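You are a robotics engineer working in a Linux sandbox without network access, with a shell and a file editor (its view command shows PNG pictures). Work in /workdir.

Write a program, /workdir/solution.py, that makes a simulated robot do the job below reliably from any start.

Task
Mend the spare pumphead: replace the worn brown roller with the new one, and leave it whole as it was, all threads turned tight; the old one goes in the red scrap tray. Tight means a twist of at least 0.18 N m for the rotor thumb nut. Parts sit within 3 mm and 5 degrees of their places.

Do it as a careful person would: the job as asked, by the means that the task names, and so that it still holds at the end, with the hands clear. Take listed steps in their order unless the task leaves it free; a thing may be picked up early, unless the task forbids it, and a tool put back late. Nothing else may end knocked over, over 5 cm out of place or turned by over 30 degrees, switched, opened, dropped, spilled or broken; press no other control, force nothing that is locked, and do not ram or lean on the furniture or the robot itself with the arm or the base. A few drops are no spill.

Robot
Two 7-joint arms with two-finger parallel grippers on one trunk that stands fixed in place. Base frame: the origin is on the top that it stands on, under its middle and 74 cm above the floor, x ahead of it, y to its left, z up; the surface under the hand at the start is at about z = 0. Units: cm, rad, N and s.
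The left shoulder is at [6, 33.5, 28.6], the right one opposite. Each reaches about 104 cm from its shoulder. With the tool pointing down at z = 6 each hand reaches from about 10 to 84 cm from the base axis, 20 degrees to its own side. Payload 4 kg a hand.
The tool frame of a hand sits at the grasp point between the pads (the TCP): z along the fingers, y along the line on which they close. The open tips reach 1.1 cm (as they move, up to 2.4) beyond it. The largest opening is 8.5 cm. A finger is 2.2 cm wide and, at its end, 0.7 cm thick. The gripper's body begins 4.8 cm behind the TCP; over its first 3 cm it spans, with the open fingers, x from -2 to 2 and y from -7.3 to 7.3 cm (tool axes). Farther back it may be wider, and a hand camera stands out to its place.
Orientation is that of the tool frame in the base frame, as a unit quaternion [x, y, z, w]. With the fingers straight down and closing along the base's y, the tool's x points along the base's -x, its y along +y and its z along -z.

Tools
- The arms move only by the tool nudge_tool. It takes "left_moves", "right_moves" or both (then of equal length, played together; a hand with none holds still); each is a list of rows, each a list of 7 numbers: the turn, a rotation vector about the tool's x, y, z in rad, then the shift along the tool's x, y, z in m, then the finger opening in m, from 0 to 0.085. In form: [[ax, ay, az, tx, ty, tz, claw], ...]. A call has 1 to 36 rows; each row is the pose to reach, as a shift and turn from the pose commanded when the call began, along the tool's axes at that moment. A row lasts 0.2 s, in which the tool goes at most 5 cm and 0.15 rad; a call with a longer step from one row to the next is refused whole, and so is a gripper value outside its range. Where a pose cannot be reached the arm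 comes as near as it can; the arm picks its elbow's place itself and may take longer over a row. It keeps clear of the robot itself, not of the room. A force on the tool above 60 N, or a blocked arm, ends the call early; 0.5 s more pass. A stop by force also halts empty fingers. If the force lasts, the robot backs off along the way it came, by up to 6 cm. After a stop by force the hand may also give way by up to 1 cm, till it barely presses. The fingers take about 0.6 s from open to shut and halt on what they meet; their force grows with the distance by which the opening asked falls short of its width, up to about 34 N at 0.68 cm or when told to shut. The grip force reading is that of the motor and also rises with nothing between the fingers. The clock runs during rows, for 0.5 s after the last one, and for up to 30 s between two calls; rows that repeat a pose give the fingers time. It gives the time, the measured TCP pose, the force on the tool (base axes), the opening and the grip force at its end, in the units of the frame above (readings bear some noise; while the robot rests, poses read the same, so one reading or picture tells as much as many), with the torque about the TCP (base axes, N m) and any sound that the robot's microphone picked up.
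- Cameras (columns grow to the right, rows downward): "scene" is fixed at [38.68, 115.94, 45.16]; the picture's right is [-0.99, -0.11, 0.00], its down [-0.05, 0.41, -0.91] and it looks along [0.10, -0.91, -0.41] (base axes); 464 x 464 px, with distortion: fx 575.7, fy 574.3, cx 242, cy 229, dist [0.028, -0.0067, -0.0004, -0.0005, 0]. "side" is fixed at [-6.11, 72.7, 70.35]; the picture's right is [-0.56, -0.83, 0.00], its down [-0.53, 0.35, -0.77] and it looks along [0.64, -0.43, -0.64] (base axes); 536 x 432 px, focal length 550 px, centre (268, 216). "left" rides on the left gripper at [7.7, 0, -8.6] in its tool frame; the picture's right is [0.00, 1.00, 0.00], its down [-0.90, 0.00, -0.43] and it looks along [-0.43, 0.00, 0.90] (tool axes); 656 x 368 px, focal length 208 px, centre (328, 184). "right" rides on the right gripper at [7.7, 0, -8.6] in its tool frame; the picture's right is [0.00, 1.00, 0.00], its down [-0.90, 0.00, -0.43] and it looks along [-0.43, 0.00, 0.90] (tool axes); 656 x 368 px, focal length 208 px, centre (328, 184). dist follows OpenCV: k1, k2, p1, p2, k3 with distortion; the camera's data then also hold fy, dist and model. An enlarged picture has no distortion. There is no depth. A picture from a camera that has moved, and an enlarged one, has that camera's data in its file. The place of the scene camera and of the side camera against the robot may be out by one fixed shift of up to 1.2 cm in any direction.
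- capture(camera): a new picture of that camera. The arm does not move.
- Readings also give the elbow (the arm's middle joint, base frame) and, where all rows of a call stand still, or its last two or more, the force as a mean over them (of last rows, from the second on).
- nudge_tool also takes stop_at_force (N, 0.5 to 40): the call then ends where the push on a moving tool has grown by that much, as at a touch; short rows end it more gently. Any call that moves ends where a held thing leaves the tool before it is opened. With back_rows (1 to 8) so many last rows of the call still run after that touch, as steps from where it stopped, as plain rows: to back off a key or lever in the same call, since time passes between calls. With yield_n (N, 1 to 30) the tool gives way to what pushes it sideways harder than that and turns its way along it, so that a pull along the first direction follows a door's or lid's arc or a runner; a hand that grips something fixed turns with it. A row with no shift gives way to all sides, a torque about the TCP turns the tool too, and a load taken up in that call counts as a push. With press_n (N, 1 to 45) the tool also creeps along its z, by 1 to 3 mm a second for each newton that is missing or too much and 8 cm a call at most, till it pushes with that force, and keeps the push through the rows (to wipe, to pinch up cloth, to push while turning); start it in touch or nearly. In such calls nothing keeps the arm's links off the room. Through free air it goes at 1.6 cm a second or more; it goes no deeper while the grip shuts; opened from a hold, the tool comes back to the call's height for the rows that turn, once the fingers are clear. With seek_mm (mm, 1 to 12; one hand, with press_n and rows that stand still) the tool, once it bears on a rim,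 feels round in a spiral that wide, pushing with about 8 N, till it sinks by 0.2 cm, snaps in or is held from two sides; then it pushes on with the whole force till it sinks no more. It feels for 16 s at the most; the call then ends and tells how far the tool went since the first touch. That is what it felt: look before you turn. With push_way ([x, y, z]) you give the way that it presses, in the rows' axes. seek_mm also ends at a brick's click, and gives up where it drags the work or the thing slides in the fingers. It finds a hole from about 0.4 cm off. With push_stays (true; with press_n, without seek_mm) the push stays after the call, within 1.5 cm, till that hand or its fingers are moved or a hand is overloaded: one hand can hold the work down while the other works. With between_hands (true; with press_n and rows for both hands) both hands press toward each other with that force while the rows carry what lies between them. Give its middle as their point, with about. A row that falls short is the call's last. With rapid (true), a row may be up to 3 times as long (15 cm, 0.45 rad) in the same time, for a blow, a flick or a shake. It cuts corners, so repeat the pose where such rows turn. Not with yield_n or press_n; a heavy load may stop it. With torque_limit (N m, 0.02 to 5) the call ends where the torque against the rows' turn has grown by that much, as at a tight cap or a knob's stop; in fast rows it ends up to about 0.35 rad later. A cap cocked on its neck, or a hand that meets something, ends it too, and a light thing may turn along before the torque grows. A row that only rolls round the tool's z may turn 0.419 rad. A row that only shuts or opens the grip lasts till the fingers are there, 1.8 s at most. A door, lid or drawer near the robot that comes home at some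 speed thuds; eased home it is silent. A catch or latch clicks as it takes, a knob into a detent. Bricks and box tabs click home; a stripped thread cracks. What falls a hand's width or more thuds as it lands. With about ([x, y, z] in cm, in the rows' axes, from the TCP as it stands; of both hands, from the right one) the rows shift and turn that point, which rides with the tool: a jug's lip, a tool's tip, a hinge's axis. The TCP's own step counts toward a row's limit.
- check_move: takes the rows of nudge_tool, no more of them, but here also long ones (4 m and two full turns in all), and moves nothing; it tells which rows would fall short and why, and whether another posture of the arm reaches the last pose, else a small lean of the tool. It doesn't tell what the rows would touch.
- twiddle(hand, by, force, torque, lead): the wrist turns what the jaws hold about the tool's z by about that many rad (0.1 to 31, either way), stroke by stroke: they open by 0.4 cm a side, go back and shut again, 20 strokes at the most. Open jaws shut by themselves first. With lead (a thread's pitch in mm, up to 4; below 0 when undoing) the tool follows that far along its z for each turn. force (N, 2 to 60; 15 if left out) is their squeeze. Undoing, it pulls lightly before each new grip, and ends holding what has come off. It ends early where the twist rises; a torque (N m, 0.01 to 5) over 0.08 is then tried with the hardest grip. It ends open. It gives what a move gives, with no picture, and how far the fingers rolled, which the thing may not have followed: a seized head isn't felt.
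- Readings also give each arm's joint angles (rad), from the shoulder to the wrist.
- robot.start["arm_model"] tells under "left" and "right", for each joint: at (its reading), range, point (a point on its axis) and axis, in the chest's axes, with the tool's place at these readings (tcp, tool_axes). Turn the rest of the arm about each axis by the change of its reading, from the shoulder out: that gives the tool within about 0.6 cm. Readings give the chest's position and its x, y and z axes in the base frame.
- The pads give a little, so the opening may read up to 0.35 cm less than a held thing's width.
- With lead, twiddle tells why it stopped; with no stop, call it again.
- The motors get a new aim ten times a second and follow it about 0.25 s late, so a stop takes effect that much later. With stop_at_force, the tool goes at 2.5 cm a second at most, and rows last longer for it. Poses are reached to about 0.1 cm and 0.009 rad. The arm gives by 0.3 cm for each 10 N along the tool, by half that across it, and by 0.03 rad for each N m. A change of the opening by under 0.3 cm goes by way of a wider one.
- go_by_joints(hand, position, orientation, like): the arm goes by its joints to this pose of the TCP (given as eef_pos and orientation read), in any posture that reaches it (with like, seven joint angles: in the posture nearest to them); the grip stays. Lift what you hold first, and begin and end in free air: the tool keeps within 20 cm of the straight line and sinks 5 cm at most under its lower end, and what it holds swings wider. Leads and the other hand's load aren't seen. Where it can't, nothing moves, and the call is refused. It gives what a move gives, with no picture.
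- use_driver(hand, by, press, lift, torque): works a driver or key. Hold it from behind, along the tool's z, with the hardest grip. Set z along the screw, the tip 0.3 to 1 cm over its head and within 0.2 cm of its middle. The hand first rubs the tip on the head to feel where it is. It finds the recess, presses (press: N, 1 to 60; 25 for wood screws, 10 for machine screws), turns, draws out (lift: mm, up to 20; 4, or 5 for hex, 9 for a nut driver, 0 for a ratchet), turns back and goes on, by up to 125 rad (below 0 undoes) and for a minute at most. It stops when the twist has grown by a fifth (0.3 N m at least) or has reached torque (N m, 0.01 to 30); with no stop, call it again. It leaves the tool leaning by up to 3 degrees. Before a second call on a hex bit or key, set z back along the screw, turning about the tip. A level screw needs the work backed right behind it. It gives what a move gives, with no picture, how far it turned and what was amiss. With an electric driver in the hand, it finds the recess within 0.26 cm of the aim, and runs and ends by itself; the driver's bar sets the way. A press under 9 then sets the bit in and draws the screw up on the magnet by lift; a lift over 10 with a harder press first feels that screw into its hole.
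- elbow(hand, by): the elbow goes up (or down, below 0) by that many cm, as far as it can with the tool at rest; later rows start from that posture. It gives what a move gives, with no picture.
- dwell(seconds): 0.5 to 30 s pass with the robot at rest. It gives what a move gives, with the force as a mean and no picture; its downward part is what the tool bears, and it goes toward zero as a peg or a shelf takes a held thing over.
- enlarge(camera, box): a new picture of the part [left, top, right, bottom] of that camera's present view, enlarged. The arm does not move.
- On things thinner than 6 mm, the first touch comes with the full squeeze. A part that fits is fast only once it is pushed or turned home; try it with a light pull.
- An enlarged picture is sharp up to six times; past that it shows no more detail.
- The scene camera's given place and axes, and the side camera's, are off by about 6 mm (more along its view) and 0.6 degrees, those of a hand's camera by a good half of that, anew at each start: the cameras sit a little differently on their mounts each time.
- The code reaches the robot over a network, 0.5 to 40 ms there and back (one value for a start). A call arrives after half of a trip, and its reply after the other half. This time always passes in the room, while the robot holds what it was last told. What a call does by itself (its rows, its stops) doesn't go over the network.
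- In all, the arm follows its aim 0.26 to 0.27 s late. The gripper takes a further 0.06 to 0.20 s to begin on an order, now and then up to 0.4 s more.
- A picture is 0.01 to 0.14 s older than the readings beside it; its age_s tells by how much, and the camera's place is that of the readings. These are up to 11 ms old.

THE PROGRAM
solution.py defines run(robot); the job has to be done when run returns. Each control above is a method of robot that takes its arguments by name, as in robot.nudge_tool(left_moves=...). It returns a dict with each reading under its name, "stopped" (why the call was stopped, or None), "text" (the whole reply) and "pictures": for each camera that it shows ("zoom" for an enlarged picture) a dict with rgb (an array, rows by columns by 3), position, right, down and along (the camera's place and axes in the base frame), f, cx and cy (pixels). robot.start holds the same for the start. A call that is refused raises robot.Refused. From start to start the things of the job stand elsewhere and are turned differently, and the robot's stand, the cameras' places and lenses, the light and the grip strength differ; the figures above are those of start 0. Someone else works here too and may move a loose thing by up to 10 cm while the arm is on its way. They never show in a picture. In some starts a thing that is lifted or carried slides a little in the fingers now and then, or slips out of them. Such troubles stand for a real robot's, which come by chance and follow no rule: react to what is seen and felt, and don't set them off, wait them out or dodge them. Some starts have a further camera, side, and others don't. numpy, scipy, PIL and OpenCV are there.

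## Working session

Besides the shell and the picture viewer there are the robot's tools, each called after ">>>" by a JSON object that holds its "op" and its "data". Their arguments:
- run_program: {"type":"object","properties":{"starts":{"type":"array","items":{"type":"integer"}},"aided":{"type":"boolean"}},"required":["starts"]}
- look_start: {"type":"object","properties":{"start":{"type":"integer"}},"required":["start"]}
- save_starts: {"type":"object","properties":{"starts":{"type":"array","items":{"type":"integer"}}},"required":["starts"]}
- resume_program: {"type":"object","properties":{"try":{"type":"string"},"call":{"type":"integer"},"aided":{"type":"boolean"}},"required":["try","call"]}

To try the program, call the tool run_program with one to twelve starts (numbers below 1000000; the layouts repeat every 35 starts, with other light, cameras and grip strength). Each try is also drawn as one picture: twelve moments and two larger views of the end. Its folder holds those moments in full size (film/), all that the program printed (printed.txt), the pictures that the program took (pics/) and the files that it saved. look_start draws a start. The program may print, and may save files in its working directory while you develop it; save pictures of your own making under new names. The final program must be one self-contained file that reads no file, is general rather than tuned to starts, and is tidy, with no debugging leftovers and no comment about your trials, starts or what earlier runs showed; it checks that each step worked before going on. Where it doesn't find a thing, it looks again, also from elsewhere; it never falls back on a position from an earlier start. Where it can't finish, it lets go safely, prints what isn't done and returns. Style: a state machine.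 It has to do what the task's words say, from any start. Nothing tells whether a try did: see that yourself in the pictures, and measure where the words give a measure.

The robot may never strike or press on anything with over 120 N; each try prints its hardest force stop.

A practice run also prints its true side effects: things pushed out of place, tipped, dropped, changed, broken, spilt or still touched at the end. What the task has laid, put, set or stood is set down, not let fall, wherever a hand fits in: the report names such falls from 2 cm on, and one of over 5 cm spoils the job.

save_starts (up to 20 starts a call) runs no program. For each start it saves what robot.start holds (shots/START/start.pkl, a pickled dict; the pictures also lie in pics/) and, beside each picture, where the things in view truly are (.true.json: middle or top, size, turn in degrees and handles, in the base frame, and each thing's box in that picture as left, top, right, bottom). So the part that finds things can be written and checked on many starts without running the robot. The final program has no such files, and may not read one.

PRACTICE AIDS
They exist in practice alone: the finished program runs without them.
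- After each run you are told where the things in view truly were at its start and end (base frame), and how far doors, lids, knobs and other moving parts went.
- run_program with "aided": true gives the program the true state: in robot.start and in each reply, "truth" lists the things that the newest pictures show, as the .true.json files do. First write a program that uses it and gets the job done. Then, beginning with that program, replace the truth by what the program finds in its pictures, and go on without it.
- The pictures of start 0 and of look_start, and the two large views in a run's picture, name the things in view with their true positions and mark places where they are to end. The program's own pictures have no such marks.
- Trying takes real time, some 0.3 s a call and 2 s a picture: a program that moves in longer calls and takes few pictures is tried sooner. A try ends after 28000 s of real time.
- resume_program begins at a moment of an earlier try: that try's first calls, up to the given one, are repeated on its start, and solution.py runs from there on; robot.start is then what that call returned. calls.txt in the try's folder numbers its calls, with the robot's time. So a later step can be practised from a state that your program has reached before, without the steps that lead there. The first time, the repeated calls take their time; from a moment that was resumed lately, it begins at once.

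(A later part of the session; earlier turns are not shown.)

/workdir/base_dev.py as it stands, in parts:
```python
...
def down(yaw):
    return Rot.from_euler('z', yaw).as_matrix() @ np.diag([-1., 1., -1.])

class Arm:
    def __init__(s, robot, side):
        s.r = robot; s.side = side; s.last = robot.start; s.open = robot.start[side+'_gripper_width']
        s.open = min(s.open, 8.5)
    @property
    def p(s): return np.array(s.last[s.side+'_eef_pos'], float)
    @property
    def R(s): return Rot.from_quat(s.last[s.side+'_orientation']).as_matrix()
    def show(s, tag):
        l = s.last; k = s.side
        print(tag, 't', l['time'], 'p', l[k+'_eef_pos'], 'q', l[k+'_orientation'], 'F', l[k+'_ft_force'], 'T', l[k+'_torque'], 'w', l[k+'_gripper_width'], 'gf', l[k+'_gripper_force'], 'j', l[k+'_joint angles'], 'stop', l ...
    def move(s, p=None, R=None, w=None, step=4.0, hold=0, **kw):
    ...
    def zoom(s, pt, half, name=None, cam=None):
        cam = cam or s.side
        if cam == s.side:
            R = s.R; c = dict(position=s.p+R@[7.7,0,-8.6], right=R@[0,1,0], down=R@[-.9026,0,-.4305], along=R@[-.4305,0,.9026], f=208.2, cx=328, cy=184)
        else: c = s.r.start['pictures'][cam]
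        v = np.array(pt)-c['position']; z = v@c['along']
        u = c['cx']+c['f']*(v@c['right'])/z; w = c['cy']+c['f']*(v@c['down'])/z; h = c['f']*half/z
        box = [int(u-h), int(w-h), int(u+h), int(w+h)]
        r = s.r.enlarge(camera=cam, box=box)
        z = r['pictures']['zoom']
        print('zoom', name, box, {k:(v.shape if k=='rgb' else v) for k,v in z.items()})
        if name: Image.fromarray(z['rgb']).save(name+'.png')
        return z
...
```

```bash
cd /workdir; ls runs/003_start0 runs/003_start0/*/; tail -n +2 runs/003_start0/printed.txt | grep -v '^zoom' | cut -c1-330 | head -90; cat runs/003_start0/calls.txt | cut -c1-150
```

```text
runs/003_start0:
calls.txt
film
film.png
pics
printed.txt
solution.py
z1.png
z1d.png
z1s.png
z2.png
z2s.png
z3s.png
z4.png
z4d.png
z4s.png
z5.png
z6.png

runs/003_start0/film/:
00_0s.png
01_0s.png
02_5s.png
03_5s.png
04_11s.png
05_11s.png
06_17s.png
07_17s.png
08_23s.png
09_23s.png
10_26s.png
11_26s.png

runs/003_start0/pics/:
000_left.json
000_left.png
000_right.json
000_right.png
000_scene.json
000_scene.png
000_side.json
000_side.png
002_zoom.json
002_zoom.png
003_zoom.json
003_zoom.png
004_zoom.json
004_zoom.png
008_zoom.json
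008_zoom.png
009_zoom.json
009_zoom.png
012_zoom.json
012_zoom.png
021_zoom.json
021_zoom.png
022_zoom.json
022_zoom.png
023_zoom.json
023_zoom.png
026_zoom.json
026_zoom.png
028_zoom.json
028_zoom.png
above t 1.9 p [42.89, 36.46, 19.96] q [0.001, 1.0, 0.001, -0.001] F [0.0, 0.5, -0.1] T [-0.03, 0.04, -0.02] w 8.54 gf 0.0 j [0.283, 0.288, 0.48, 1.925, -0.159, 0.967, -2.871] stop None []
2.290745735168457
time: 1.9
left_eef_pos: [42.89, 36.46, 19.96]
left_orientation: [0.001, 1.0, 0.001, -0.001]
left_ft_force: [0.0, 0.5, -0.1]
left_torque: [-0.03, 0.04, -0.02]
left_gripper_width: 8.54
left_gripper_force: 0.0
left_joint angles: [0.283, 0.288, 0.48, 1.925, -0.159, 0.967, -2.871]
left_elbow: [18.0, 30.0, 68.77]
right_eef_pos: [37.12, 6.17, 26.93]
right_orientation: [0.0, 1.0, 0.0, 0.0]
right_ft_force: [-0.4, 0.2, -0.3]
right_torque: [0.02, -0.02, -0.02]
right_gripper_width: 8.53
right_gripper_force: 0.1
right_joint angles: [0.895, 0.485, -0.003, 1.342, 0.002, 1.316, 2.243]
right_elbow: [18.68, -18.06, 65.77]
left joints allow a turn about the tool's z of: [6.283, -0.873]
chest position: [0.01, 0.0, 28.58]
chest axes: [[1.0, -0.0001, 0.0], [0.0001, 1.0, 0.0], [0.0, 0.0, 1.0]]
1.5177536010742188
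down t 3.7 p [42.87, 37.07, 12.66] q [0.0, 1.0, 0.0, -0.001] F [-0.4, -0.4, -0.1] T [0.0, -0.05, 0.0] w 8.54 gf 0.0 j [0.22, 0.419, 0.443, 2.033, -0.26, 0.744, -2.758] stop None []
grip t 5.2 p [43.06, 36.72, 12.54] q [-0.001, 1.0, 0.0, -0.001] F [0.1, 0.8, -0.5] T [-0.02, 0.02, 0.07] w 2.81 gf 33.9 j [0.23, 0.424, 0.442, 2.032, -0.264, 0.742, -2.768] stop None []
time: 5.2
left_eef_pos: [43.06, 36.72, 12.54]
left_orientation: [-0.001, 1.0, 0.0, -0.001]
left_ft_force: [0.1, 0.8, -0.5]
left_torque: [-0.02, 0.02, 0.07]
left_gripper_width: 2.81
left_gripper_force: 33.9
left_joint angles: [0.23, 0.424, 0.442, 2.032, -0.264, 0.742, -2.768]
left_elbow: [23.06, 29.55, 66.74]
right_eef_pos: [37.12, 6.18, 26.92]
right_orientation: [0.0, 1.0, 0.0, 0.0]
right_ft_force: [-0.1, 0.5, 0.2]
right_torque: [-0.02, -0.01, -0.03]
right_gripper_width: 8.53
right_gripper_force: 0.2
right_joint angles: [0.895, 0.485, -0.003, 1.342, 0.002, 1.316, 2.243]
right_elbow: [18.77, -18.05, 66.16]
left joints allow a turn about the tool's z of: [6.283, -0.873]
chest position: [0.01, 0.0, 28.58]
chest axes: [[1.0, 0.0, 0.0], [0.0, 1.0, 0.0], [0.0, 0.0, 1.0]]
lift t 7.9 p [43.11, 36.53, 20.9] q [0.0, 1.0, 0.0, 0.0] F [0.7, 0.0, -0.9] T [0.01, -0.02, 0.0] w 2.81 gf 33.3 j [0.3, 0.279, 0.503, 1.902, -0.159, 1.0, -2.869] stop None []
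time: 9.5
left_eef_pos: [43.1, 36.53, 20.85]
left_orientation: [0.0, 1.0, 0.0, -0.001]
left_ft_force: [1.1, -0.9, -1.1]
left_mean force: [-0.04, -0.04, -0.83]
left_torque: [-0.01, -0.01, 0.0]
left_gripper_width: 2.81
left_gripper_force: 33.5
left_joint angles: [0.3, 0.281, 0.503, 1.902, -0.159, 0.998, -2.869]
left_elbow: [17.58, 29.97, 68.96]
right_eef_pos: [37.12, 6.18, 26.93]
right_orientation: [0.0, 1.0, 0.0, 0.0]
right_ft_force: [0.5, 0.0, 0.1]
right_mean force: [0.04, -0.04, 0.3]
right_torque: [-0.02, -0.01, -0.02]
right_gripper_width: 8.53
right_gripper_force: 0.2
right_joint angles: [0.895, 0.485, -0.003, 1.342, 0.002, 1.316, 2.243]
right_elbow: [18.77, -18.05, 66.16]
chest position: [0.01, 0.0, 28.58]
chest axes: [[1.0, 0.0, 0.0], [0.0, 1.0, 0.0], [0.0, 0.0, 1.0]]
over t 11.4 p [43.02, 52.71, 20.9] q [0.0, 1.0, -0.001, -0.001] F [0.6, 0.1, -0.4] T [0.03, 0.0, -0.03] w 2.81 gf 33.8 j [-0.08, 0.393, 0.569, 1.758, -0.237, 1.063, -2.409] stop None []
over t 12.8 p [43.15, 52.41, 10.51] q [0.0, 1.0, 0.0, -0.001] F [-0.3, 0.2, -0.9] T [0.01, 0.02, 0.02] w 2.81 gf 33.8 j [-0.152, 0.552, 0.473, 1.904, -0.351, 0.768, -2.321] stop None []
touch t 14.9 p [43.09, 52.81, 9.5] q [0.0, 1.0, 0.0, -0.001] F [1.9, -0.1, 1.6] T [0.0, 0.0, -0.05] w 2.81 gf 33.3 j [-0.169, 0.574, 0.464, 1.909, -0.365, 0.744, -2.3] stop stopped in row 8 (left hand): the force on the tool changed by as much as was asked; the commanded pose now lies on the row's line, as far along as the tool 
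time: 14.9
left_eef_pos: [43.09, 52.81, 9.5]
left_orientation: [0.0, 1.0, 0.0, -0.001]
left_ft_force: [1.9, -0.1, 1.6]
left_torque: [0.0, 0.0, -0.05]
left_gripper_width: 2.81
left_gripper_force: 33.3
left_joint angles: [-0.169, 0.574, 0.464, 1.909, -0.365, 0.744, -2.3]
left_elbow: [28.57, 37.67, 64.07]
right_eef_pos: [37.12, 6.18, 26.93]
right_orientation: [0.0, 1.0, 0.0, 0.0]
right_ft_force: [0.5, -0.7, 0.3]
right_torque: [0.03, 0.02, 0.0]
right_gripper_width: 8.53
right_gripper_force: 0.2
right_joint angles: [0.894, 0.485, -0.003, 1.342, 0.002, 1.316, 2.243]
right_elbow: [18.76, -18.18, 65.87]
left joints allow a turn about the tool's z of: [6.283, -1.396]
chest position: [0.01, 0.0, 28.58]
chest axes: [[1.0, 0.0, 0.0], [0.0, 1.0, 0.0], [0.0, 0.0, 1.0]]
1 1.9 s nudge_tool
2 2.0 s enlarge
3 2.3 s enlarge
4 2.5 s enlarge
5 3.7 s nudge_tool
6 5.2 s nudge_tool
7 5.2 s enlarge
8 5.4 s enlarge
9 7.9 s nudge_tool
10 9.5 s dwell
11 9.5 s enlarge
12 11.4 s nudge_tool
13 12.8 s nudge_tool
14 14.9 s nudge_tool
15 16.1 s nudge_tool
16 17.3 s nudge_tool
17 19.0 s nudge_tool
18 19.0 s enlarge
19 19.2 s enlarge
20 19.6 s enlarge
21 22.7 s nudge_tool
22 22.7 s enlarge
23 25.9 s nudge_tool
24 25.9 s enlarge
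```

View /workdir/runs/003_start0/film.png

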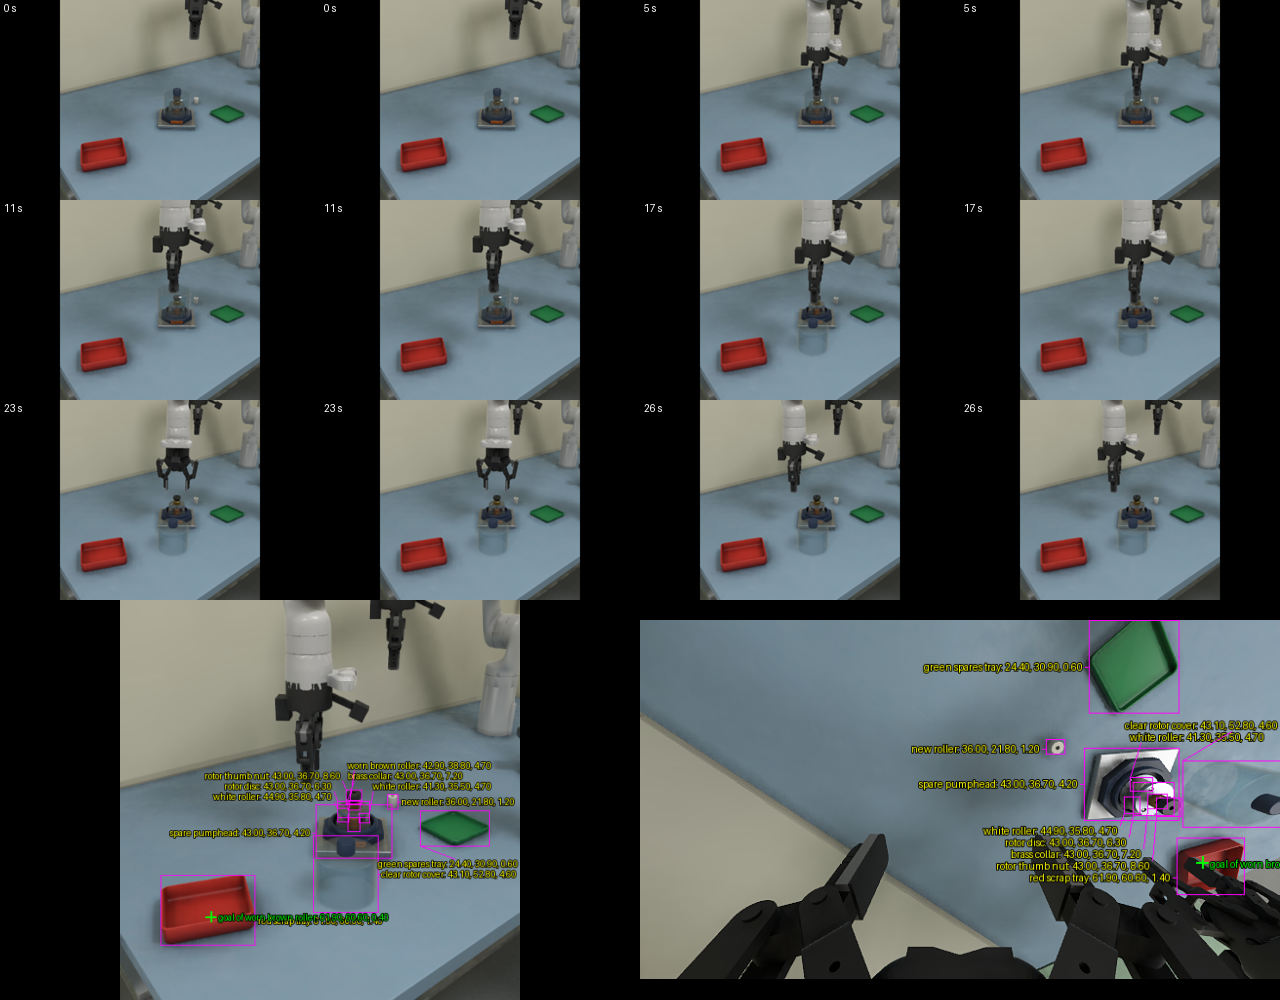

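```bash
cd /workdir; cat > mont.py <<'EOF'
import sys
from PIL import Image, ImageDraw
def mont(files,out,cols=3,h=None,crop=None):
    ims=[]
    for f in files:
        i=Image.open(f).convert('RGB') if isinstance(f,str) else Image.fromarray(f)
        if h: i=i.resize((int(i.width*h/i.height),h),Image.LANCZOS)
        if isinstance(f,str): ImageDraw.Draw(i).text((2,2),f.split('/')[-1],fill=(255,255,0))
        ims.append(i)
    rows=[ims[k:k+cols] for k in range(0,len(ims),cols)]
    W=max(sum(i.width for i in r) for r in rows); H=sum(max(i.height for i in r) for r in rows)
    o=Image.new('RGB',(W,H)); y=0
    for r in rows:
        x=0
        for i in r: o.paste(i,(x,y)); x+=i.width
        y+=max(i.height for i in r)
    o.save(out)
if __name__=='__main__':
    mont(sys.argv[3:],sys.argv[1],int(sys.argv[2]))
EOF
cd runs/003_start0; python3 ../../mont.py ../../view/a.png 3 z1.png z1s.png z1d.png z2.png z2s.png z3s.png z4.png z4s.png z4d.png z5.png z6.png
```

```text
(no output)
```

View /workdir/view/a.png

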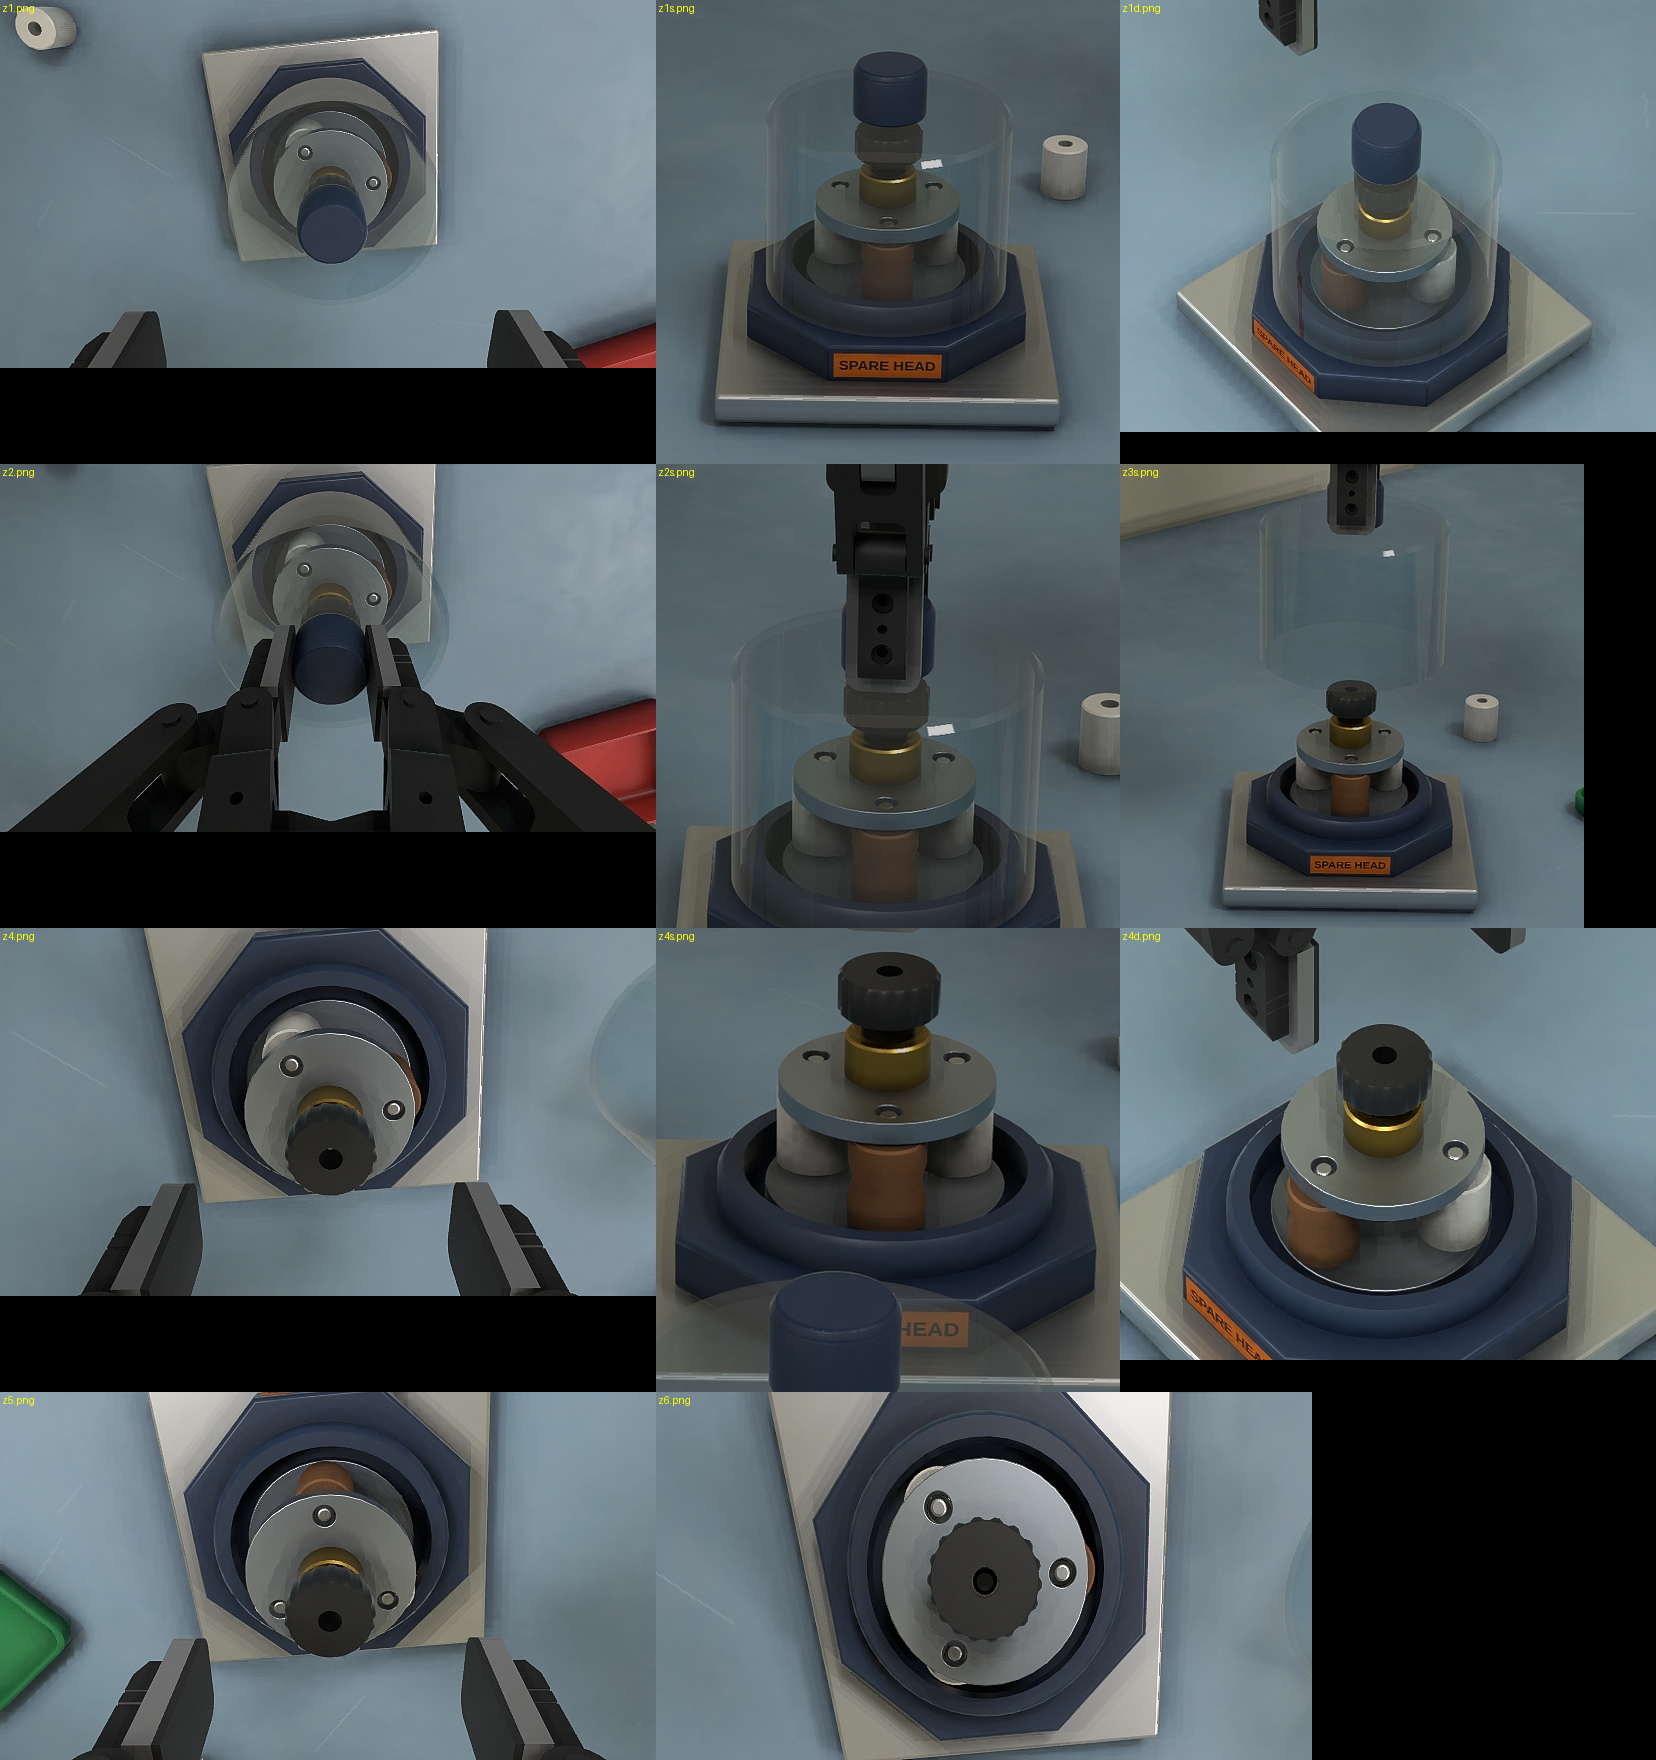

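```bash
cd /workdir; cat >> base_dev.py <<'EOF'
def tr(r, *names):
    for t in r.get('truth', []):
        if any(n in t['name'] for n in names): print('   truth', t['name'], t.get('centre'), t.get('yaw'), t.get('tilt'), t.get('foot_top_z'))
def extra(r):
    return [l for l in r['text'].split('\n') if not l.startswith(('time','left_','right_','chest'))]
EOF
cat base_dev.py > solution.py; cat >> solution.py <<'EOF'

def run(robot):
    a = Arm(robot, 'left')
    P = np.array([43.0, 36.7, 0])
    def err(tag, p, R):
        print(tag, a.last['time'], 'err', np.round(a.p-p, 2), np.round(Rot.from_matrix(a.R@R.T).as_rotvec(), 4))
    def prec(p, R, n=4, **kw):
        a.move(p, R, **kw); err('move', p, R)
        a.last = robot.dwell(seconds=1); err('dwell', p, R)
        for k in range(n):
            a.move(p, R); err('corr', p, R)
    R0 = down(0)
    prec(P+[0,0,20], R0, w=4.0)
    prec(P+[0,0,14], R0)
    prec(P+[0,0,12], R0, step=0.3)
    for k in range(4):
        a.last = robot.nudge_tool(left_moves=[[0,0,0,0.0005,0,0,0.04]]); err('x.5', P+[0,0,12], R0)
    for k in range(4):
        a.last = robot.nudge_tool(left_moves=[[0,0,0,0,0.0005,0,0.04]]); err('y.5', P+[0,0,12], R0)
    for k in range(4):
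        a.last = robot.nudge_tool(left_moves=[[0,0,0,0,0,-0.005,0.04]]); err('up5', P+[0,0,12], R0)
    for k in range(4):
        a.last = robot.nudge_tool(left_moves=[[0,0,0,0,0,0.005,0.04]]); err('dn5', P+[0,0,12], R0)
    prec(P+[0,0,10.4], R0, n=2, step=0.4)
    a.zoom(P+[0,0,9], 4, 'n1')
    a.zoom(P+[0,0,9], 5, 'n1s', 'scene')
    for k in range(6):
        a.last = robot.twiddle(hand='left', by=-6.28, lead=-1.5); a.show('tw'); print(extra(a.last))
        r = robot.capture(camera='left'); tr(r, 'nut', 'pumphead')
        if a.last['left_gripper_force'] > 5: break
    a.zoom(P+[0,0,9], 5, 'n2s', 'scene')
    a.zoom(a.p+[0,0,-1], 4, 'n2')
EOF
```

```text
(no output)
```

>>> {"op": "resume_program", "data": {"try": "003_start0", "call": 17, "aided": true}}

```text
start 0: the program crashed; ended at 53 s after 39 calls; force stops 0; side effects: none; picture: runs/004_start0/film.png
truly, at the start (base frame, cm): spare pumphead middle [43.0, 36.7, 4.2], turned -175.0 degrees; new roller middle [36.0, 21.8, 1.2], turned 67.0 degrees; white roller middle [41.3, 35.5, 4.7], turned -175.0 degrees; white roller middle [44.9, 35.8, 4.7], turned -175.0 degrees; rotor disc middle [43.0, 36.7, 6.3], turned -175.0 degrees; brass collar middle [43.0, 36.7, 7.2], turned -175.0 degrees; rotor thumb nut middle [43.0, 36.7, 8.6], turned -175.0 degrees; clear rotor cover middle [43.0, 36.7, 7.6], turned -175.0 degrees; worn brown roller middle [42.9, 38.8, 4.7], turned -175.0 degrees; red scrap tray top [61.9, 60.6, 0.4], turned -157.0 degrees; green spares tray middle [24.4, 30.9, 0.6], turned -137.0 degrees; red scrap tray middle [61.9, 60.6, 1.4], turned -157.0 degrees
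truly, at the end (base frame, cm): spare pumphead middle [43.0, 36.7, 4.2], turned -175.0 degrees; new roller middle [36.0, 21.8, 1.2], turned 67.0 degrees; white roller middle [41.3, 35.5, 4.7], turned -175.0 degrees; white roller middle [44.9, 35.8, 4.7], turned -175.0 degrees; rotor disc middle [43.0, 36.7, 6.3], turned -175.0 degrees; brass collar middle [43.0, 36.7, 7.2], turned -175.0 degrees; rotor thumb nut middle [43.0, 36.7, 8.6], turned -175.0 degrees; clear rotor cover middle [43.0, 52.8, 4.6], turned -175.0 degrees; worn brown roller middle [42.9, 38.8, 4.7], turned -175.0 degrees; red scrap tray top [61.9, 60.6, 0.4], turned -157.0 degrees; green spares tray middle [24.4, 30.9, 0.6], turned -137.0 degrees; red scrap tray middle [61.9, 60.6, 1.4], turned -157.0 degrees
11] [ 0.002 -0.002  0.   ]
corr 27.7 err [ 0.07  0.06 -0.08] [ 0.002 -0.002  0.   ]
corr 28.4 err [-0.07  0.06 -0.08] [0.    0.008 0.002]
corr 29.2 err [-0.04  0.08  0.04] [ 0.002 -0.002  0.002]
corr 29.9 err [ 0.04  0.04 -0.05] [-0.004 -0.002 -0.006]
move 31.9 err [0.09 0.11 0.09] [-0.004 -0.002  0.004]
dwell 33.4 err [0.1  0.1  0.12] [-0.004 -0.002  0.004]
corr 34.2 err [ 0.04 -0.13 -0.01] [ 0.006 -0.002 -0.006]
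corr 35.0 err [-0.02  0.01  0.01] [-0.004  0.008  0.004]
corr 35.7 err [-0.02  0.06 -0.01] [-0.004 -0.002  0.004]
corr 36.5 err [ 0.02 -0.05  0.  ] [ 0.006 -0.002 -0.004]
x.5 37.2 err [-0.1  -0.06 -0.03] [ 0.006 -0.002 -0.004]
x.5 38.0 err [-0.1  -0.06 -0.02] [ 0.006 -0.002 -0.004]
x.5 38.8 err [-0.19 -0.07 -0.03] [ 0.006  0.    -0.004]
x.5 39.5 err [-0.18 -0.07 -0.01] [ 0.006 -0.002 -0.004]
y.5 40.3 err [-0.21  0.06 -0.02] [ 0.006 -0.002 -0.004]
y.5 41.0 err [-0.31  0.02 -0.03] [ 0.006 -0.002 -0.004]
y.5 41.8 err [-0.22  0.13 -0.03] [ 0.006 -0.002 -0.004]
y.5 42.6 err [-0.23  0.12 -0.04] [ 0.006 -0.002 -0.004]
up5 43.3 err [-0.27  0.16  0.49] [ 0.006  0.    -0.004]
up5 44.1 err [-0.25  0.28  0.96] [ 0.006 -0.002 -0.004]
up5 44.8 err [-0.3   0.26  1.48] [ 0.006 -0.002 -0.004]
up5 45.6 err [-0.32  0.19  1.95] [ 0.006 -0.002 -0.004]
dn5 46.4 err [-0.36  0.29  1.52] [ 0.006  0.    -0.004]
dn5 47.1 err [-0.32  0.23  0.96] [ 0.006 -0.002 -0.004]
dn5 47.9 err [-0.3   0.21  0.46] [ 0.006 -0.002 -0.004]
dn5 48.6 err [-0.29  0.24  0.  ] [ 0.006  0.    -0.004]
move 50.2 err [-0.07 -0.11 -0.2 ] [ 0.006  0.    -0.004]
dwell 51.7 err [-0.05 -0.12 -0.17] [ 0.006 -0.002 -0.004]
corr 52.5 err [0.06 0.11 0.  ] [-0.004 -0.002  0.004]
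corr 53.2 err [-0.04 -0.02 -0.01] [-0.004 -0.002  0.004]
zoom n1 [260, 161, 395, 296] {'position': array([35.26, 36.64, 18.95]), 'right': array([-0.0048,  1.    , -0.0034]), 'down': array([0.9017, 0.0058, 0.4323]), 'along': array([ 0.4323, -0.001 , -0.9017]), 'f': 567.5, 'cx': 329.4, 'cy': 62.7, 'age_s': 0.016, 'rgb': (368, 656, 3)}
Traceback (most recent call last):
  File "solution.py", line 75, in run
    a.zoom(P+[0,0,9], 5, 'n1s', 'scene')
    ~~~~~~^^^^^^^^^^^^^^^^^^^^^^^^^^^^^^
  File "solution.py", line 33, in zoom
    else: c = s.r.start['pictures'][cam]
              ~~~~~~~~~~~~~~~~~~~~~^^^^^
KeyError: 'scene'
```

```bash
cd /workdir; head -14 runs/004_start0/printed.txt | cut -c1-200; tail -3 runs/004_start0/calls.txt; cat runs/004_start0/pics/*zoom.json | tail -c 300
```

```text
move 19.7 err [-0.01  0.21  0.11] [-0.008 -0.004  0.002]
dwell 21.3 err [-0.04  0.2   0.03] [-0.006  0.     0.002]
corr 22.0 err [ 0.11  0.01 -0.08] [0.002 0.    0.002]
corr 22.9 err [ 0.01 -0.02  0.01] [ 0.002  0.    -0.006]
corr 23.6 err [0.01 0.   0.02] [0.002 0.    0.002]
corr 24.4 err [0.1  0.01 0.02] [-0.006 -0.002  0.   ]
move 25.4 err [ 0.   -0.15  0.07] [0.002 0.    0.002]
dwell 26.9 err [-0.01 -0.15  0.11] [ 0.002 -0.002  0.   ]
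corr 27.7 err [ 0.07  0.06 -0.08] [ 0.002 -0.002  0.   ]
corr 28.4 err [-0.07  0.06 -0.08] [0.    0.008 0.002]
corr 29.2 err [-0.04  0.08  0.04] [ 0.002 -0.002  0.002]
corr 29.9 err [ 0.04  0.04 -0.05] [-0.004 -0.002 -0.006]
move 31.9 err [0.09 0.11 0.09] [-0.004 -0.002  0.004]
dwell 33.4 err [0.1  0.1  0.12] [-0.004 -0.002  0.004]
54 52.5 s nudge_tool
55 53.2 s nudge_tool
56 53.3 s enlarge
{"position": [35.26, 36.64, 18.95], "right": [-0.0048, 1.0, -0.0034], "down": [0.9017, 0.0058, 0.4323], "along": [0.4323, -0.001, -0.9017], "f": 567.5, "cx": 329.4, "cy": 62.7, "age_s": 0.016}
```

```bash
cd /workdir; python3 - <<'EOF'
s=open('base_dev.py').read()
s=s.replace("else: c = s.r.start['pictures'][cam]","""else:
            if cam not in FIX: FIX[cam] = s.r.start.get('pictures', {}).get(cam) or s.r.capture(camera=cam)['pictures'][cam]
            c = FIX[cam]""").replace("class Arm:","FIX = {}\nclass Arm:")
s=s.replace("        print('zoom', name, box, {k:(v.shape if k=='rgb' else v) for k,v in z.items()})\n","")
s=s.replace("if name: Image.fromarray(z['rgb']).save(name+'.png')","if name: Image.fromarray(z['rgb']).save(name+'.png'); pickle.dump((z, s.last), open(name+'.pkl','wb'))")
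s=s.replace(", 'j', l[k+'_joint angles'], 'stop', l['stopped'], list(l.get('pictures', {})))",", 'j7', l[k+'_joint angles'][6], 'stop', l['stopped'])")
open('base_dev.py','w').write(s)
EOF
cat base_dev.py > solution.py; cat >> solution.py <<'EOF'

def run(robot):
    a = Arm(robot, 'left')
    P = np.array([43.0, 36.7, 0])
    a.zoom(P+[0,0,9], 5, 'n1s', 'scene')
    for k in range(6):
        a.last = robot.twiddle(hand='left', by=-6.28, lead=-1.5); a.show('tw'); print(extra(a.last))
        r = robot.capture(camera='left'); tr(r, 'nut', 'pumphead')
        if a.last['left_gripper_force'] > 5: break
    a.zoom(P+[0,0,9], 5, 'n2s', 'scene')
    a.zoom(a.p+[0,0,-1], 4, 'n2')
EOF
```

```text
(no output)
```

>>> {"op": "resume_program", "data": {"try": "004_start0", "call": 55, "aided": true}}

```text
start 0: the program ran to its end; ended at 274 s after 16 calls; force stops 0; side effects: none; picture: runs/005_start0/film.png
truly, at the start (base frame, cm): spare pumphead middle [43.0, 36.7, 4.2], turned -175.0 degrees; new roller middle [36.0, 21.8, 1.2], turned 67.0 degrees; white roller middle [41.3, 35.5, 4.7], turned -175.0 degrees; white roller middle [44.9, 35.8, 4.7], turned -175.0 degrees; rotor disc middle [43.0, 36.7, 6.3], turned -175.0 degrees; brass collar middle [43.0, 36.7, 7.2], turned -175.0 degrees; rotor thumb nut middle [43.0, 36.7, 8.6], turned -175.0 degrees; clear rotor cover middle [43.0, 36.7, 7.6], turned -175.0 degrees; worn brown roller middle [42.9, 38.8, 4.7], turned -175.0 degrees; red scrap tray top [61.9, 60.6, 0.4], turned -157.0 degrees; green spares tray middle [24.4, 30.9, 0.6], turned -137.0 degrees; red scrap tray middle [61.9, 60.6, 1.4], turned -157.0 degrees
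truly, at the end (base frame, cm): spare pumphead middle [43.0, 36.7, 4.2], turned -175.0 degrees; new roller middle [36.0, 21.8, 1.2], turned 67.0 degrees; white roller middle [41.3, 35.5, 4.7], turned -175.0 degrees; white roller middle [44.9, 35.8, 4.7], turned -175.0 degrees; rotor disc middle [43.0, 36.7, 6.3], turned -175.0 degrees; brass collar middle [43.0, 36.7, 7.2], turned -175.0 degrees; rotor thumb nut middle [43.0, 36.7, 9.2], turned -180.0 degrees; clear rotor cover middle [43.0, 52.8, 4.6], turned -175.0 degrees; worn brown roller middle [42.9, 38.8, 4.7], turned -175.0 degrees; red scrap tray top [61.9, 60.6, 0.4], turned -157.0 degrees; green spares tray middle [24.4, 30.9, 0.6], turned -137.0 degrees; red scrap tray middle [61.9, 60.6, 1.4], turned -157.0 degrees
tw t 90.0 p [42.9, 36.71, 10.54] q [0.003, 1.0, 0.0, 0.002] F [0.0, 0.1, -0.3] T [-0.03, 0.0, 0.01] w 3.84 gf 0.0 j7 -2.527 stop None
['fingers rolled: -6.283', 'strokes: 3']
   truth spare pumphead [43.0, 36.7, 4.2] -175.0 0 [0.0, 8.5]
   truth rotor thumb nut [43.0, 36.7, 8.7] -176.0 0 [7.9, 9.6]
tw t 126.5 p [43.04, 36.71, 10.63] q [0.006, 1.0, 0.003, 0.0] F [-0.5, -0.2, -0.8] T [0.05, -0.04, -0.02] w 3.84 gf 0.1 j7 -2.468 stop None
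['fingers rolled: -6.283', 'strokes: 3']
   truth spare pumphead [43.0, 36.7, 4.2] -175.0 0 [0.0, 8.5]
   truth rotor thumb nut [43.0, 36.7, 8.8] -176.0 0 [8.0, 9.7]
tw t 163.1 p [43.13, 36.72, 10.72] q [0.008, 1.0, 0.0, -0.003] F [-0.2, -0.1, -0.1] T [0.0, -0.02, 0.02] w 3.84 gf 0.0 j7 -2.429 stop None
['fingers rolled: -6.283', 'strokes: 3']
   truth spare pumphead [43.0, 36.7, 4.2] -175.0 0 [0.0, 8.5]
   truth rotor thumb nut [43.0, 36.7, 8.9] -177.0 0 [8.1, 9.8]
tw t 199.3 p [42.98, 36.74, 10.81] q [0.011, 1.0, -0.004, 0.001] F [-0.4, -0.3, -0.1] T [0.02, 0.0, 0.02] w 3.84 gf 0.1 j7 -2.391 stop None
['fingers rolled: -6.283', 'strokes: 3']
   truth spare pumphead [43.0, 36.7, 4.2] -175.0 0 [0.0, 8.5]
   truth rotor thumb nut [43.0, 36.7, 9.0] -178.0 0 [8.2, 9.9]
tw t 236.9 p [43.1, 36.71, 10.99] q [0.018, 1.0, -0.002, 0.005] F [-0.8, -0.1, 0.6] T [0.01, 0.03, 0.02] w 3.84 gf 0.0 j7 -2.374 stop None
['fingers rolled: -6.283', 'strokes: 3']
   truth spare pumphead [43.0, 36.7, 4.2] -175.0 0 [0.0, 8.5]
   truth rotor thumb nut [43.0, 36.7, 9.1] -179.0 0 [8.3, 10.0]
tw t 273.5 p [43.04, 36.72, 11.05] q [0.023, 1.0, 0.001, 0.011] F [-0.8, 0.1, -0.7] T [0.01, -0.04, 0.03] w 3.84 gf 0.1 j7 -2.363 stop None
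['fingers rolled: -6.283', 'strokes: 3']
   truth spare pumphead [43.0, 36.7, 4.2] -175.0 0 [0.0, 8.5]
   truth rotor thumb nut [43.0, 36.7, 9.2] -180.0 0 [8.4, 10.1]
```

```bash
cd /workdir; cat base_dev.py > solution.py; cat >> solution.py <<'EOF'

def run(robot):
    a = Arm(robot, 'left'); a.open = 3.84
    P = np.array([43.0, 36.7, 0]); R0 = down(0)
    a.move(P+[0,0,11.0], R0); a.move(P+[0,0,11.0], R0); a.show('re')
    t = time.time()
    a.last = robot.twiddle(hand='left', by=-20, lead=-1.0); a.show('tw'); print(extra(a.last), time.time()-t)
    r = robot.capture(camera='left'); tr(r, 'nut', 'pumphead')
    a.zoom(P+[0,0,9], 5, 'n2s', 'scene')
    a.zoom(a.p+[0,0,-1], 4, 'n2')
    if a.last['left_gripper_force'] < 5: return
    a.open = 0
    a.move(a.p+[0,0,3], step=0.5); a.show('lift')
    a.zoom(P+[0,0,9], 5, 'n3s', 'scene')
    a.zoom(a.p+[0,0,-1], 4, 'n3')
    r = robot.capture(camera='left'); tr(r, 'nut', 'pumphead')
EOF
```

```text
(no output)
```

>>> {"op": "resume_program", "data": {"try": "005_start0", "call": 69, "aided": true}}

```text
start 0: the program ran to its end; ended at 296 s after 11 calls; force stops 0; side effects: mh nut is still touched; picture: runs/006_start0/film.png
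truly, at the start (base frame, cm): spare pumphead middle [43.0, 36.7, 4.2], turned -175.0 degrees; new roller middle [36.0, 21.8, 1.2], turned 67.0 degrees; white roller middle [41.3, 35.5, 4.7], turned -175.0 degrees; white roller middle [44.9, 35.8, 4.7], turned -175.0 degrees; rotor disc middle [43.0, 36.7, 6.3], turned -175.0 degrees; brass collar middle [43.0, 36.7, 7.2], turned -175.0 degrees; rotor thumb nut middle [43.0, 36.7, 8.6], turned -175.0 degrees; clear rotor cover middle [43.0, 36.7, 7.6], turned -175.0 degrees; worn brown roller middle [42.9, 38.8, 4.7], turned -175.0 degrees; red scrap tray top [61.9, 60.6, 0.4], turned -157.0 degrees; green spares tray middle [24.4, 30.9, 0.6], turned -137.0 degrees; red scrap tray middle [61.9, 60.6, 1.4], turned -157.0 degrees
truly, at the end (base frame, cm): spare pumphead middle [43.0, 36.7, 4.2], turned -175.0 degrees; new roller middle [36.0, 21.8, 1.2], turned 67.0 degrees; white roller middle [41.3, 35.5, 4.7], turned -175.0 degrees; white roller middle [44.9, 35.8, 4.7], turned -175.0 degrees; rotor disc middle [43.0, 36.7, 6.3], turned -175.0 degrees; brass collar middle [43.0, 36.7, 7.2], turned -175.0 degrees; rotor thumb nut middle [42.9, 36.6, 12.9], turned 31.0 degrees; clear rotor cover middle [43.0, 52.8, 4.6], turned -175.0 degrees; worn brown roller middle [42.9, 38.8, 4.7], turned -175.0 degrees; red scrap tray top [61.9, 60.6, 0.4], turned -157.0 degrees; green spares tray middle [24.4, 30.9, 0.6], turned -137.0 degrees; red scrap tray middle [61.9, 60.6, 1.4], turned -157.0 degrees
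re t 274.6 p [42.95, 36.69, 11.03] q [-0.003, 1.0, -0.001, 0.001] F [0.2, -0.8, -0.2] T [-0.01, -0.01, 0.02] w 3.82 gf 0.0 j7 -2.407 stop None
tw t 293.5 p [43.02, 36.74, 11.6] q [-0.258, 0.966, 0.003, 0.0] F [0.7, 0.0, 0.0] T [0.01, -0.02, 0.0] w 2.58 gf 33.8 j7 -2.836 stop it has come off its thread and is still held
['fingers rolled: -3.665', 'strokes: 2', 'stopped: it has come off its thread and is still held'] 44.004952907562256
   truth spare pumphead [43.0, 36.7, 4.2] -175.0 0 [0.0, 8.5]
   truth rotor thumb nut [43.0, 36.7, 9.8] 31.0 1 [8.9, 10.6]
lift t 295.8 p [42.97, 36.64, 14.75] q [-0.258, 0.966, 0.002, 0.0] F [0.5, 0.0, 0.0] T [0.01, -0.01, 0.05] w 2.58 gf 33.4 j7 -2.855 stop None
   truth spare pumphead [43.0, 36.7, 4.2] -175.0 0 [0.0, 8.5]
   truth rotor thumb nut [42.9, 36.6, 12.9] 31.0 1 [12.0, 13.7]
```

```bash
cd /workdir; cat base_dev.py > solution.py; cat >> solution.py <<'EOF'

def run(robot):
    a = Arm(robot, 'left'); a.open = 0
    P = np.array([43.0, 36.7, 0]); R0 = down(0)
    def go(p, R=R0, **kw):
        a.move(p, R, **kw); a.move(p, a.R); 
    def put(Q, z, w, name):
        a.move([*a.p[:2], 15], R0); a.move([Q[0], Q[1], 15], R0); go([Q[0], Q[1], z+0.8])
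        a.move([Q[0], Q[1], z-1], a.R, step=0.1, stop_at_force=3); a.show('touch '+name)
        a.move(w=w, hold=1); a.move(a.p+[0,0,4], step=1)
        a.zoom([Q[0], Q[1], 1], 4, name+'_table')
        a.move([Q[0], Q[1], 15], R0)
    def take(p, w, name, R=R0):
        a.move([p[0], p[1], 15], R, w=w); go([p[0], p[1], p[2]+3.5], R)
        a.zoom([p[0], p[1], p[2]-2], 4, name+'_pre')
        go(p, R, step=0.7)
        a.move(w=0); a.show('grip '+name)
        a.zoom([p[0], p[1], p[2]-2], 4, name+'_grip')
        a.zoom([p[0], p[1], p[2]-2], 4, name+'_grips', 'scene')
        a.move(a.p+[0,0,4], a.R, step=0.4, stop_at_force=10); a.show('lift '+name)
        a.zoom(a.p+[0,0,-2], 4, name+'_held')
        a.zoom(a.p+[0,0,-4], 5, name+'_helds', 'scene')
    put(P+[14,0,0], 2.7, 4.0, 'nut')
    take(P+[0,0,9.2], 3.6, 'collar')
    put(P+[14,-7,0], 2.6, 3.6, 'collar')
    take(P+[0,0,7.7], 7.0, 'disc')
    put(P+[-14,6,0], 2.0, 7.0, 'disc')
    a.move(P+[0,0,15], R0); a.move(P+[0,0,11], R0)
    a.zoom(P+[0,0,5], 5, 'open')
    a.zoom(P+[0,0,5], 5, 'opens', 'scene')
    a.zoom(P+[0,0,5], 5, 'opend', 'side')
    take(np.array([42.82, 38.8, 7.0]), 3.2, 'worn', down(np.radians(-85)))
    a.zoom(P+[0,0,5], 5, 'pind', 'side')
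    r = robot.capture(camera='left'); tr(r, '')
EOF
```

```text
(no output)
```

>>> {"op": "resume_program", "data": {"try": "006_start0", "call": 77, "aided": true}}

```text
start 0: the program ran to its end; ended at 369 s after 72 calls; force stops 0; side effects: mh worn is still touched; picture: runs/007_start0/film.png
truly, at the start (base frame, cm): spare pumphead middle [43.0, 36.7, 4.2], turned -175.0 degrees; new roller middle [36.0, 21.8, 1.2], turned 67.0 degrees; white roller middle [41.3, 35.5, 4.7], turned -175.0 degrees; white roller middle [44.9, 35.8, 4.7], turned -175.0 degrees; rotor disc middle [43.0, 36.7, 6.3], turned -175.0 degrees; brass collar middle [43.0, 36.7, 7.2], turned -175.0 degrees; rotor thumb nut middle [43.0, 36.7, 8.6], turned -175.0 degrees; clear rotor cover middle [43.0, 36.7, 7.6], turned -175.0 degrees; worn brown roller middle [42.9, 38.8, 4.7], turned -175.0 degrees; red scrap tray top [61.9, 60.6, 0.4], turned -157.0 degrees; green spares tray middle [24.4, 30.9, 0.6], turned -137.0 degrees; red scrap tray middle [61.9, 60.6, 1.4], turned -157.0 degrees
truly, at the end (base frame, cm): spare pumphead middle [43.0, 36.7, 4.2], turned -175.0 degrees; new roller middle [36.0, 21.8, 1.2], turned 67.0 degrees; white roller middle [41.3, 35.5, 4.7], turned -175.0 degrees; white roller middle [44.9, 35.8, 4.7], turned -175.0 degrees; rotor disc middle [29.0, 42.7, 0.3], turned -177.0 degrees; brass collar middle [56.9, 29.7, 0.6], turned -175.0 degrees; rotor thumb nut middle [57.2, 36.8, 0.9], turned 1.0 degrees; clear rotor cover middle [43.0, 52.8, 4.6], turned -175.0 degrees; worn brown roller middle [42.8, 38.8, 8.7], turned -175.0 degrees; red scrap tray top [61.9, 60.6, 0.4], turned -157.0 degrees; green spares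 tray middle [24.4, 30.9, 0.6], turned -137.0 degrees; red scrap tray middle [61.9, 60.6, 1.4], turned -157.0 degrees
ch nut t 303.4 p [57.21, 36.88, 2.69] q [-0.001, 1.0, -0.001, 0.004] F [-0.2, -0.5, 1.4] T [-0.01, 0.0, -0.01] w 2.59 gf 34.2 j7 -2.414 stop stopped in row 12 (left hand): the force on the tool changed by as much as was asked; the commanded pose now lies on the row's line, as far along as the tool got
grip collar t 314.8 p [42.98, 36.66, 9.19] q [0.0, 1.0, 0.002, -0.001] F [-0.7, -0.5, 0.6] T [-0.03, 0.02, 0.06] w 2.2 gf 33.9 j7 -2.334 stop None
lift collar t 318.1 p [43.01, 36.69, 13.17] q [0.0, 1.0, 0.002, -0.001] F [-0.1, 0.7, -0.1] T [0.03, -0.02, 0.0] w 2.2 gf 34.0 j7 -2.417 stop None
touch collar t 325.6 p [56.87, 29.73, 2.64] q [0.0, 1.0, 0.0, 0.001] F [0.7, -0.1, -0.1] T [0.02, 0.01, -0.03] w 2.2 gf 34.0 j7 -2.627 stop stopped in row 13 (left hand): the force on the tool changed by as much as was asked; the commanded pose now lies on the row's line, as far along as the tool got
grip disc t 337.1 p [43.05, 36.69, 7.9] q [-0.003, 1.0, 0.0, 0.001] F [0.8, 0.2, 2.2] T [0.09, 0.01, -0.04] w 5.62 gf 33.5 j7 -2.395 stop None
lift disc t 340.2 p [42.93, 36.69, 11.85] q [-0.003, 1.0, -0.002, 0.0] F [1.0, 0.0, -1.6] T [0.0, 0.0, -0.01] w 5.62 gf 33.7 j7 -2.477 stop None
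touch disc t 347.8 p [28.95, 42.7, 2.01] q [-0.002, 1.0, 0.0, 0.001] F [0.3, 0.0, 1.0] T [-0.02, 0.0, 0.0] w 5.62 gf 33.6 j7 -1.597 stop stopped in row 11 (left hand): the force on the tool changed by as much as was asked; the commanded pose now lies on the row's line, as far along as the tool got
grip worn t 364.8 p [42.85, 38.84, 7.06] q [0.676, 0.737, -0.001, 0.0] F [0.2, 0.1, -0.4] T [0.03, 0.02, -0.01] w 2.0 gf 33.6 j7 -1.103 stop None
lift worn t 367.9 p [42.75, 38.86, 11.08] q [0.676, 0.737, -0.002, 0.001] F [-0.5, 0.7, 0.0] T [-0.01, 0.04, 0.03] w 2.0 gf 34.1 j7 -1.164 stop None
   truth spare pumphead [43.0, 36.7, 4.2] -175.0 0 [0.0, 8.5]
   truth new roller [36.0, 21.8, 1.2] 67.0 0 [0.0, 2.4]
   truth white roller [41.3, 35.5, 4.7] -175.0 0 [3.5, 5.9]
   truth white roller [44.9, 35.8, 4.7] -175.0 0 [3.5, 5.9]
   truth rotor disc [29.0, 42.7, 0.3] -177.0 0 [0.0, 0.6]
   truth brass collar [56.9, 29.7, 0.6] -175.0 0 [0.0, 1.2]
   truth rotor thumb nut [57.2, 36.8, 0.9] 1.0 0 [0.0, 1.7]
   truth clear rotor cover [43.0, 52.8, 4.6] -175.0 0 [0.0, 9.1]
   truth worn brown roller [42.8, 38.8, 8.7] -175.0 0 [7.5, 9.9]
   truth red scrap tray None -157.0 None None
   truth green spares tray [24.4, 30.9, 0.6] -137.0 0 [0.0, 1.2]
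   truth red scrap tray [61.9, 60.6, 1.4] -157.0 0 [0.0, 2.8]
```

```bash
cd /workdir/runs/007_start0; python3 - <<'EOF'
import sys; sys.path.insert(0,'/workdir')
from mont import *
import numpy as np
def c(f):
    i=Image.open(f).convert('RGB'); w,h=i.size
    i=i.crop(((w-h)//2,0,(w+h)//2,h)).resize((368,368)); ImageDraw.Draw(i).text((2,2),f,fill=(255,255,0)); return np.array(i)
fs=['../006_start0/n3.png','../006_start0/n3s.png']+[x+'.png' for x in 'nut_table collar_pre collar_grip collar_held collar_helds collar_table disc_pre disc_grip disc_held disc_helds disc_table open opens opend worn_pre worn_held worn_helds pind'.split()]
mont([c(f) for f in fs],'/workdir/view/a.png',5)
EOF
```

```text
(no output)
```

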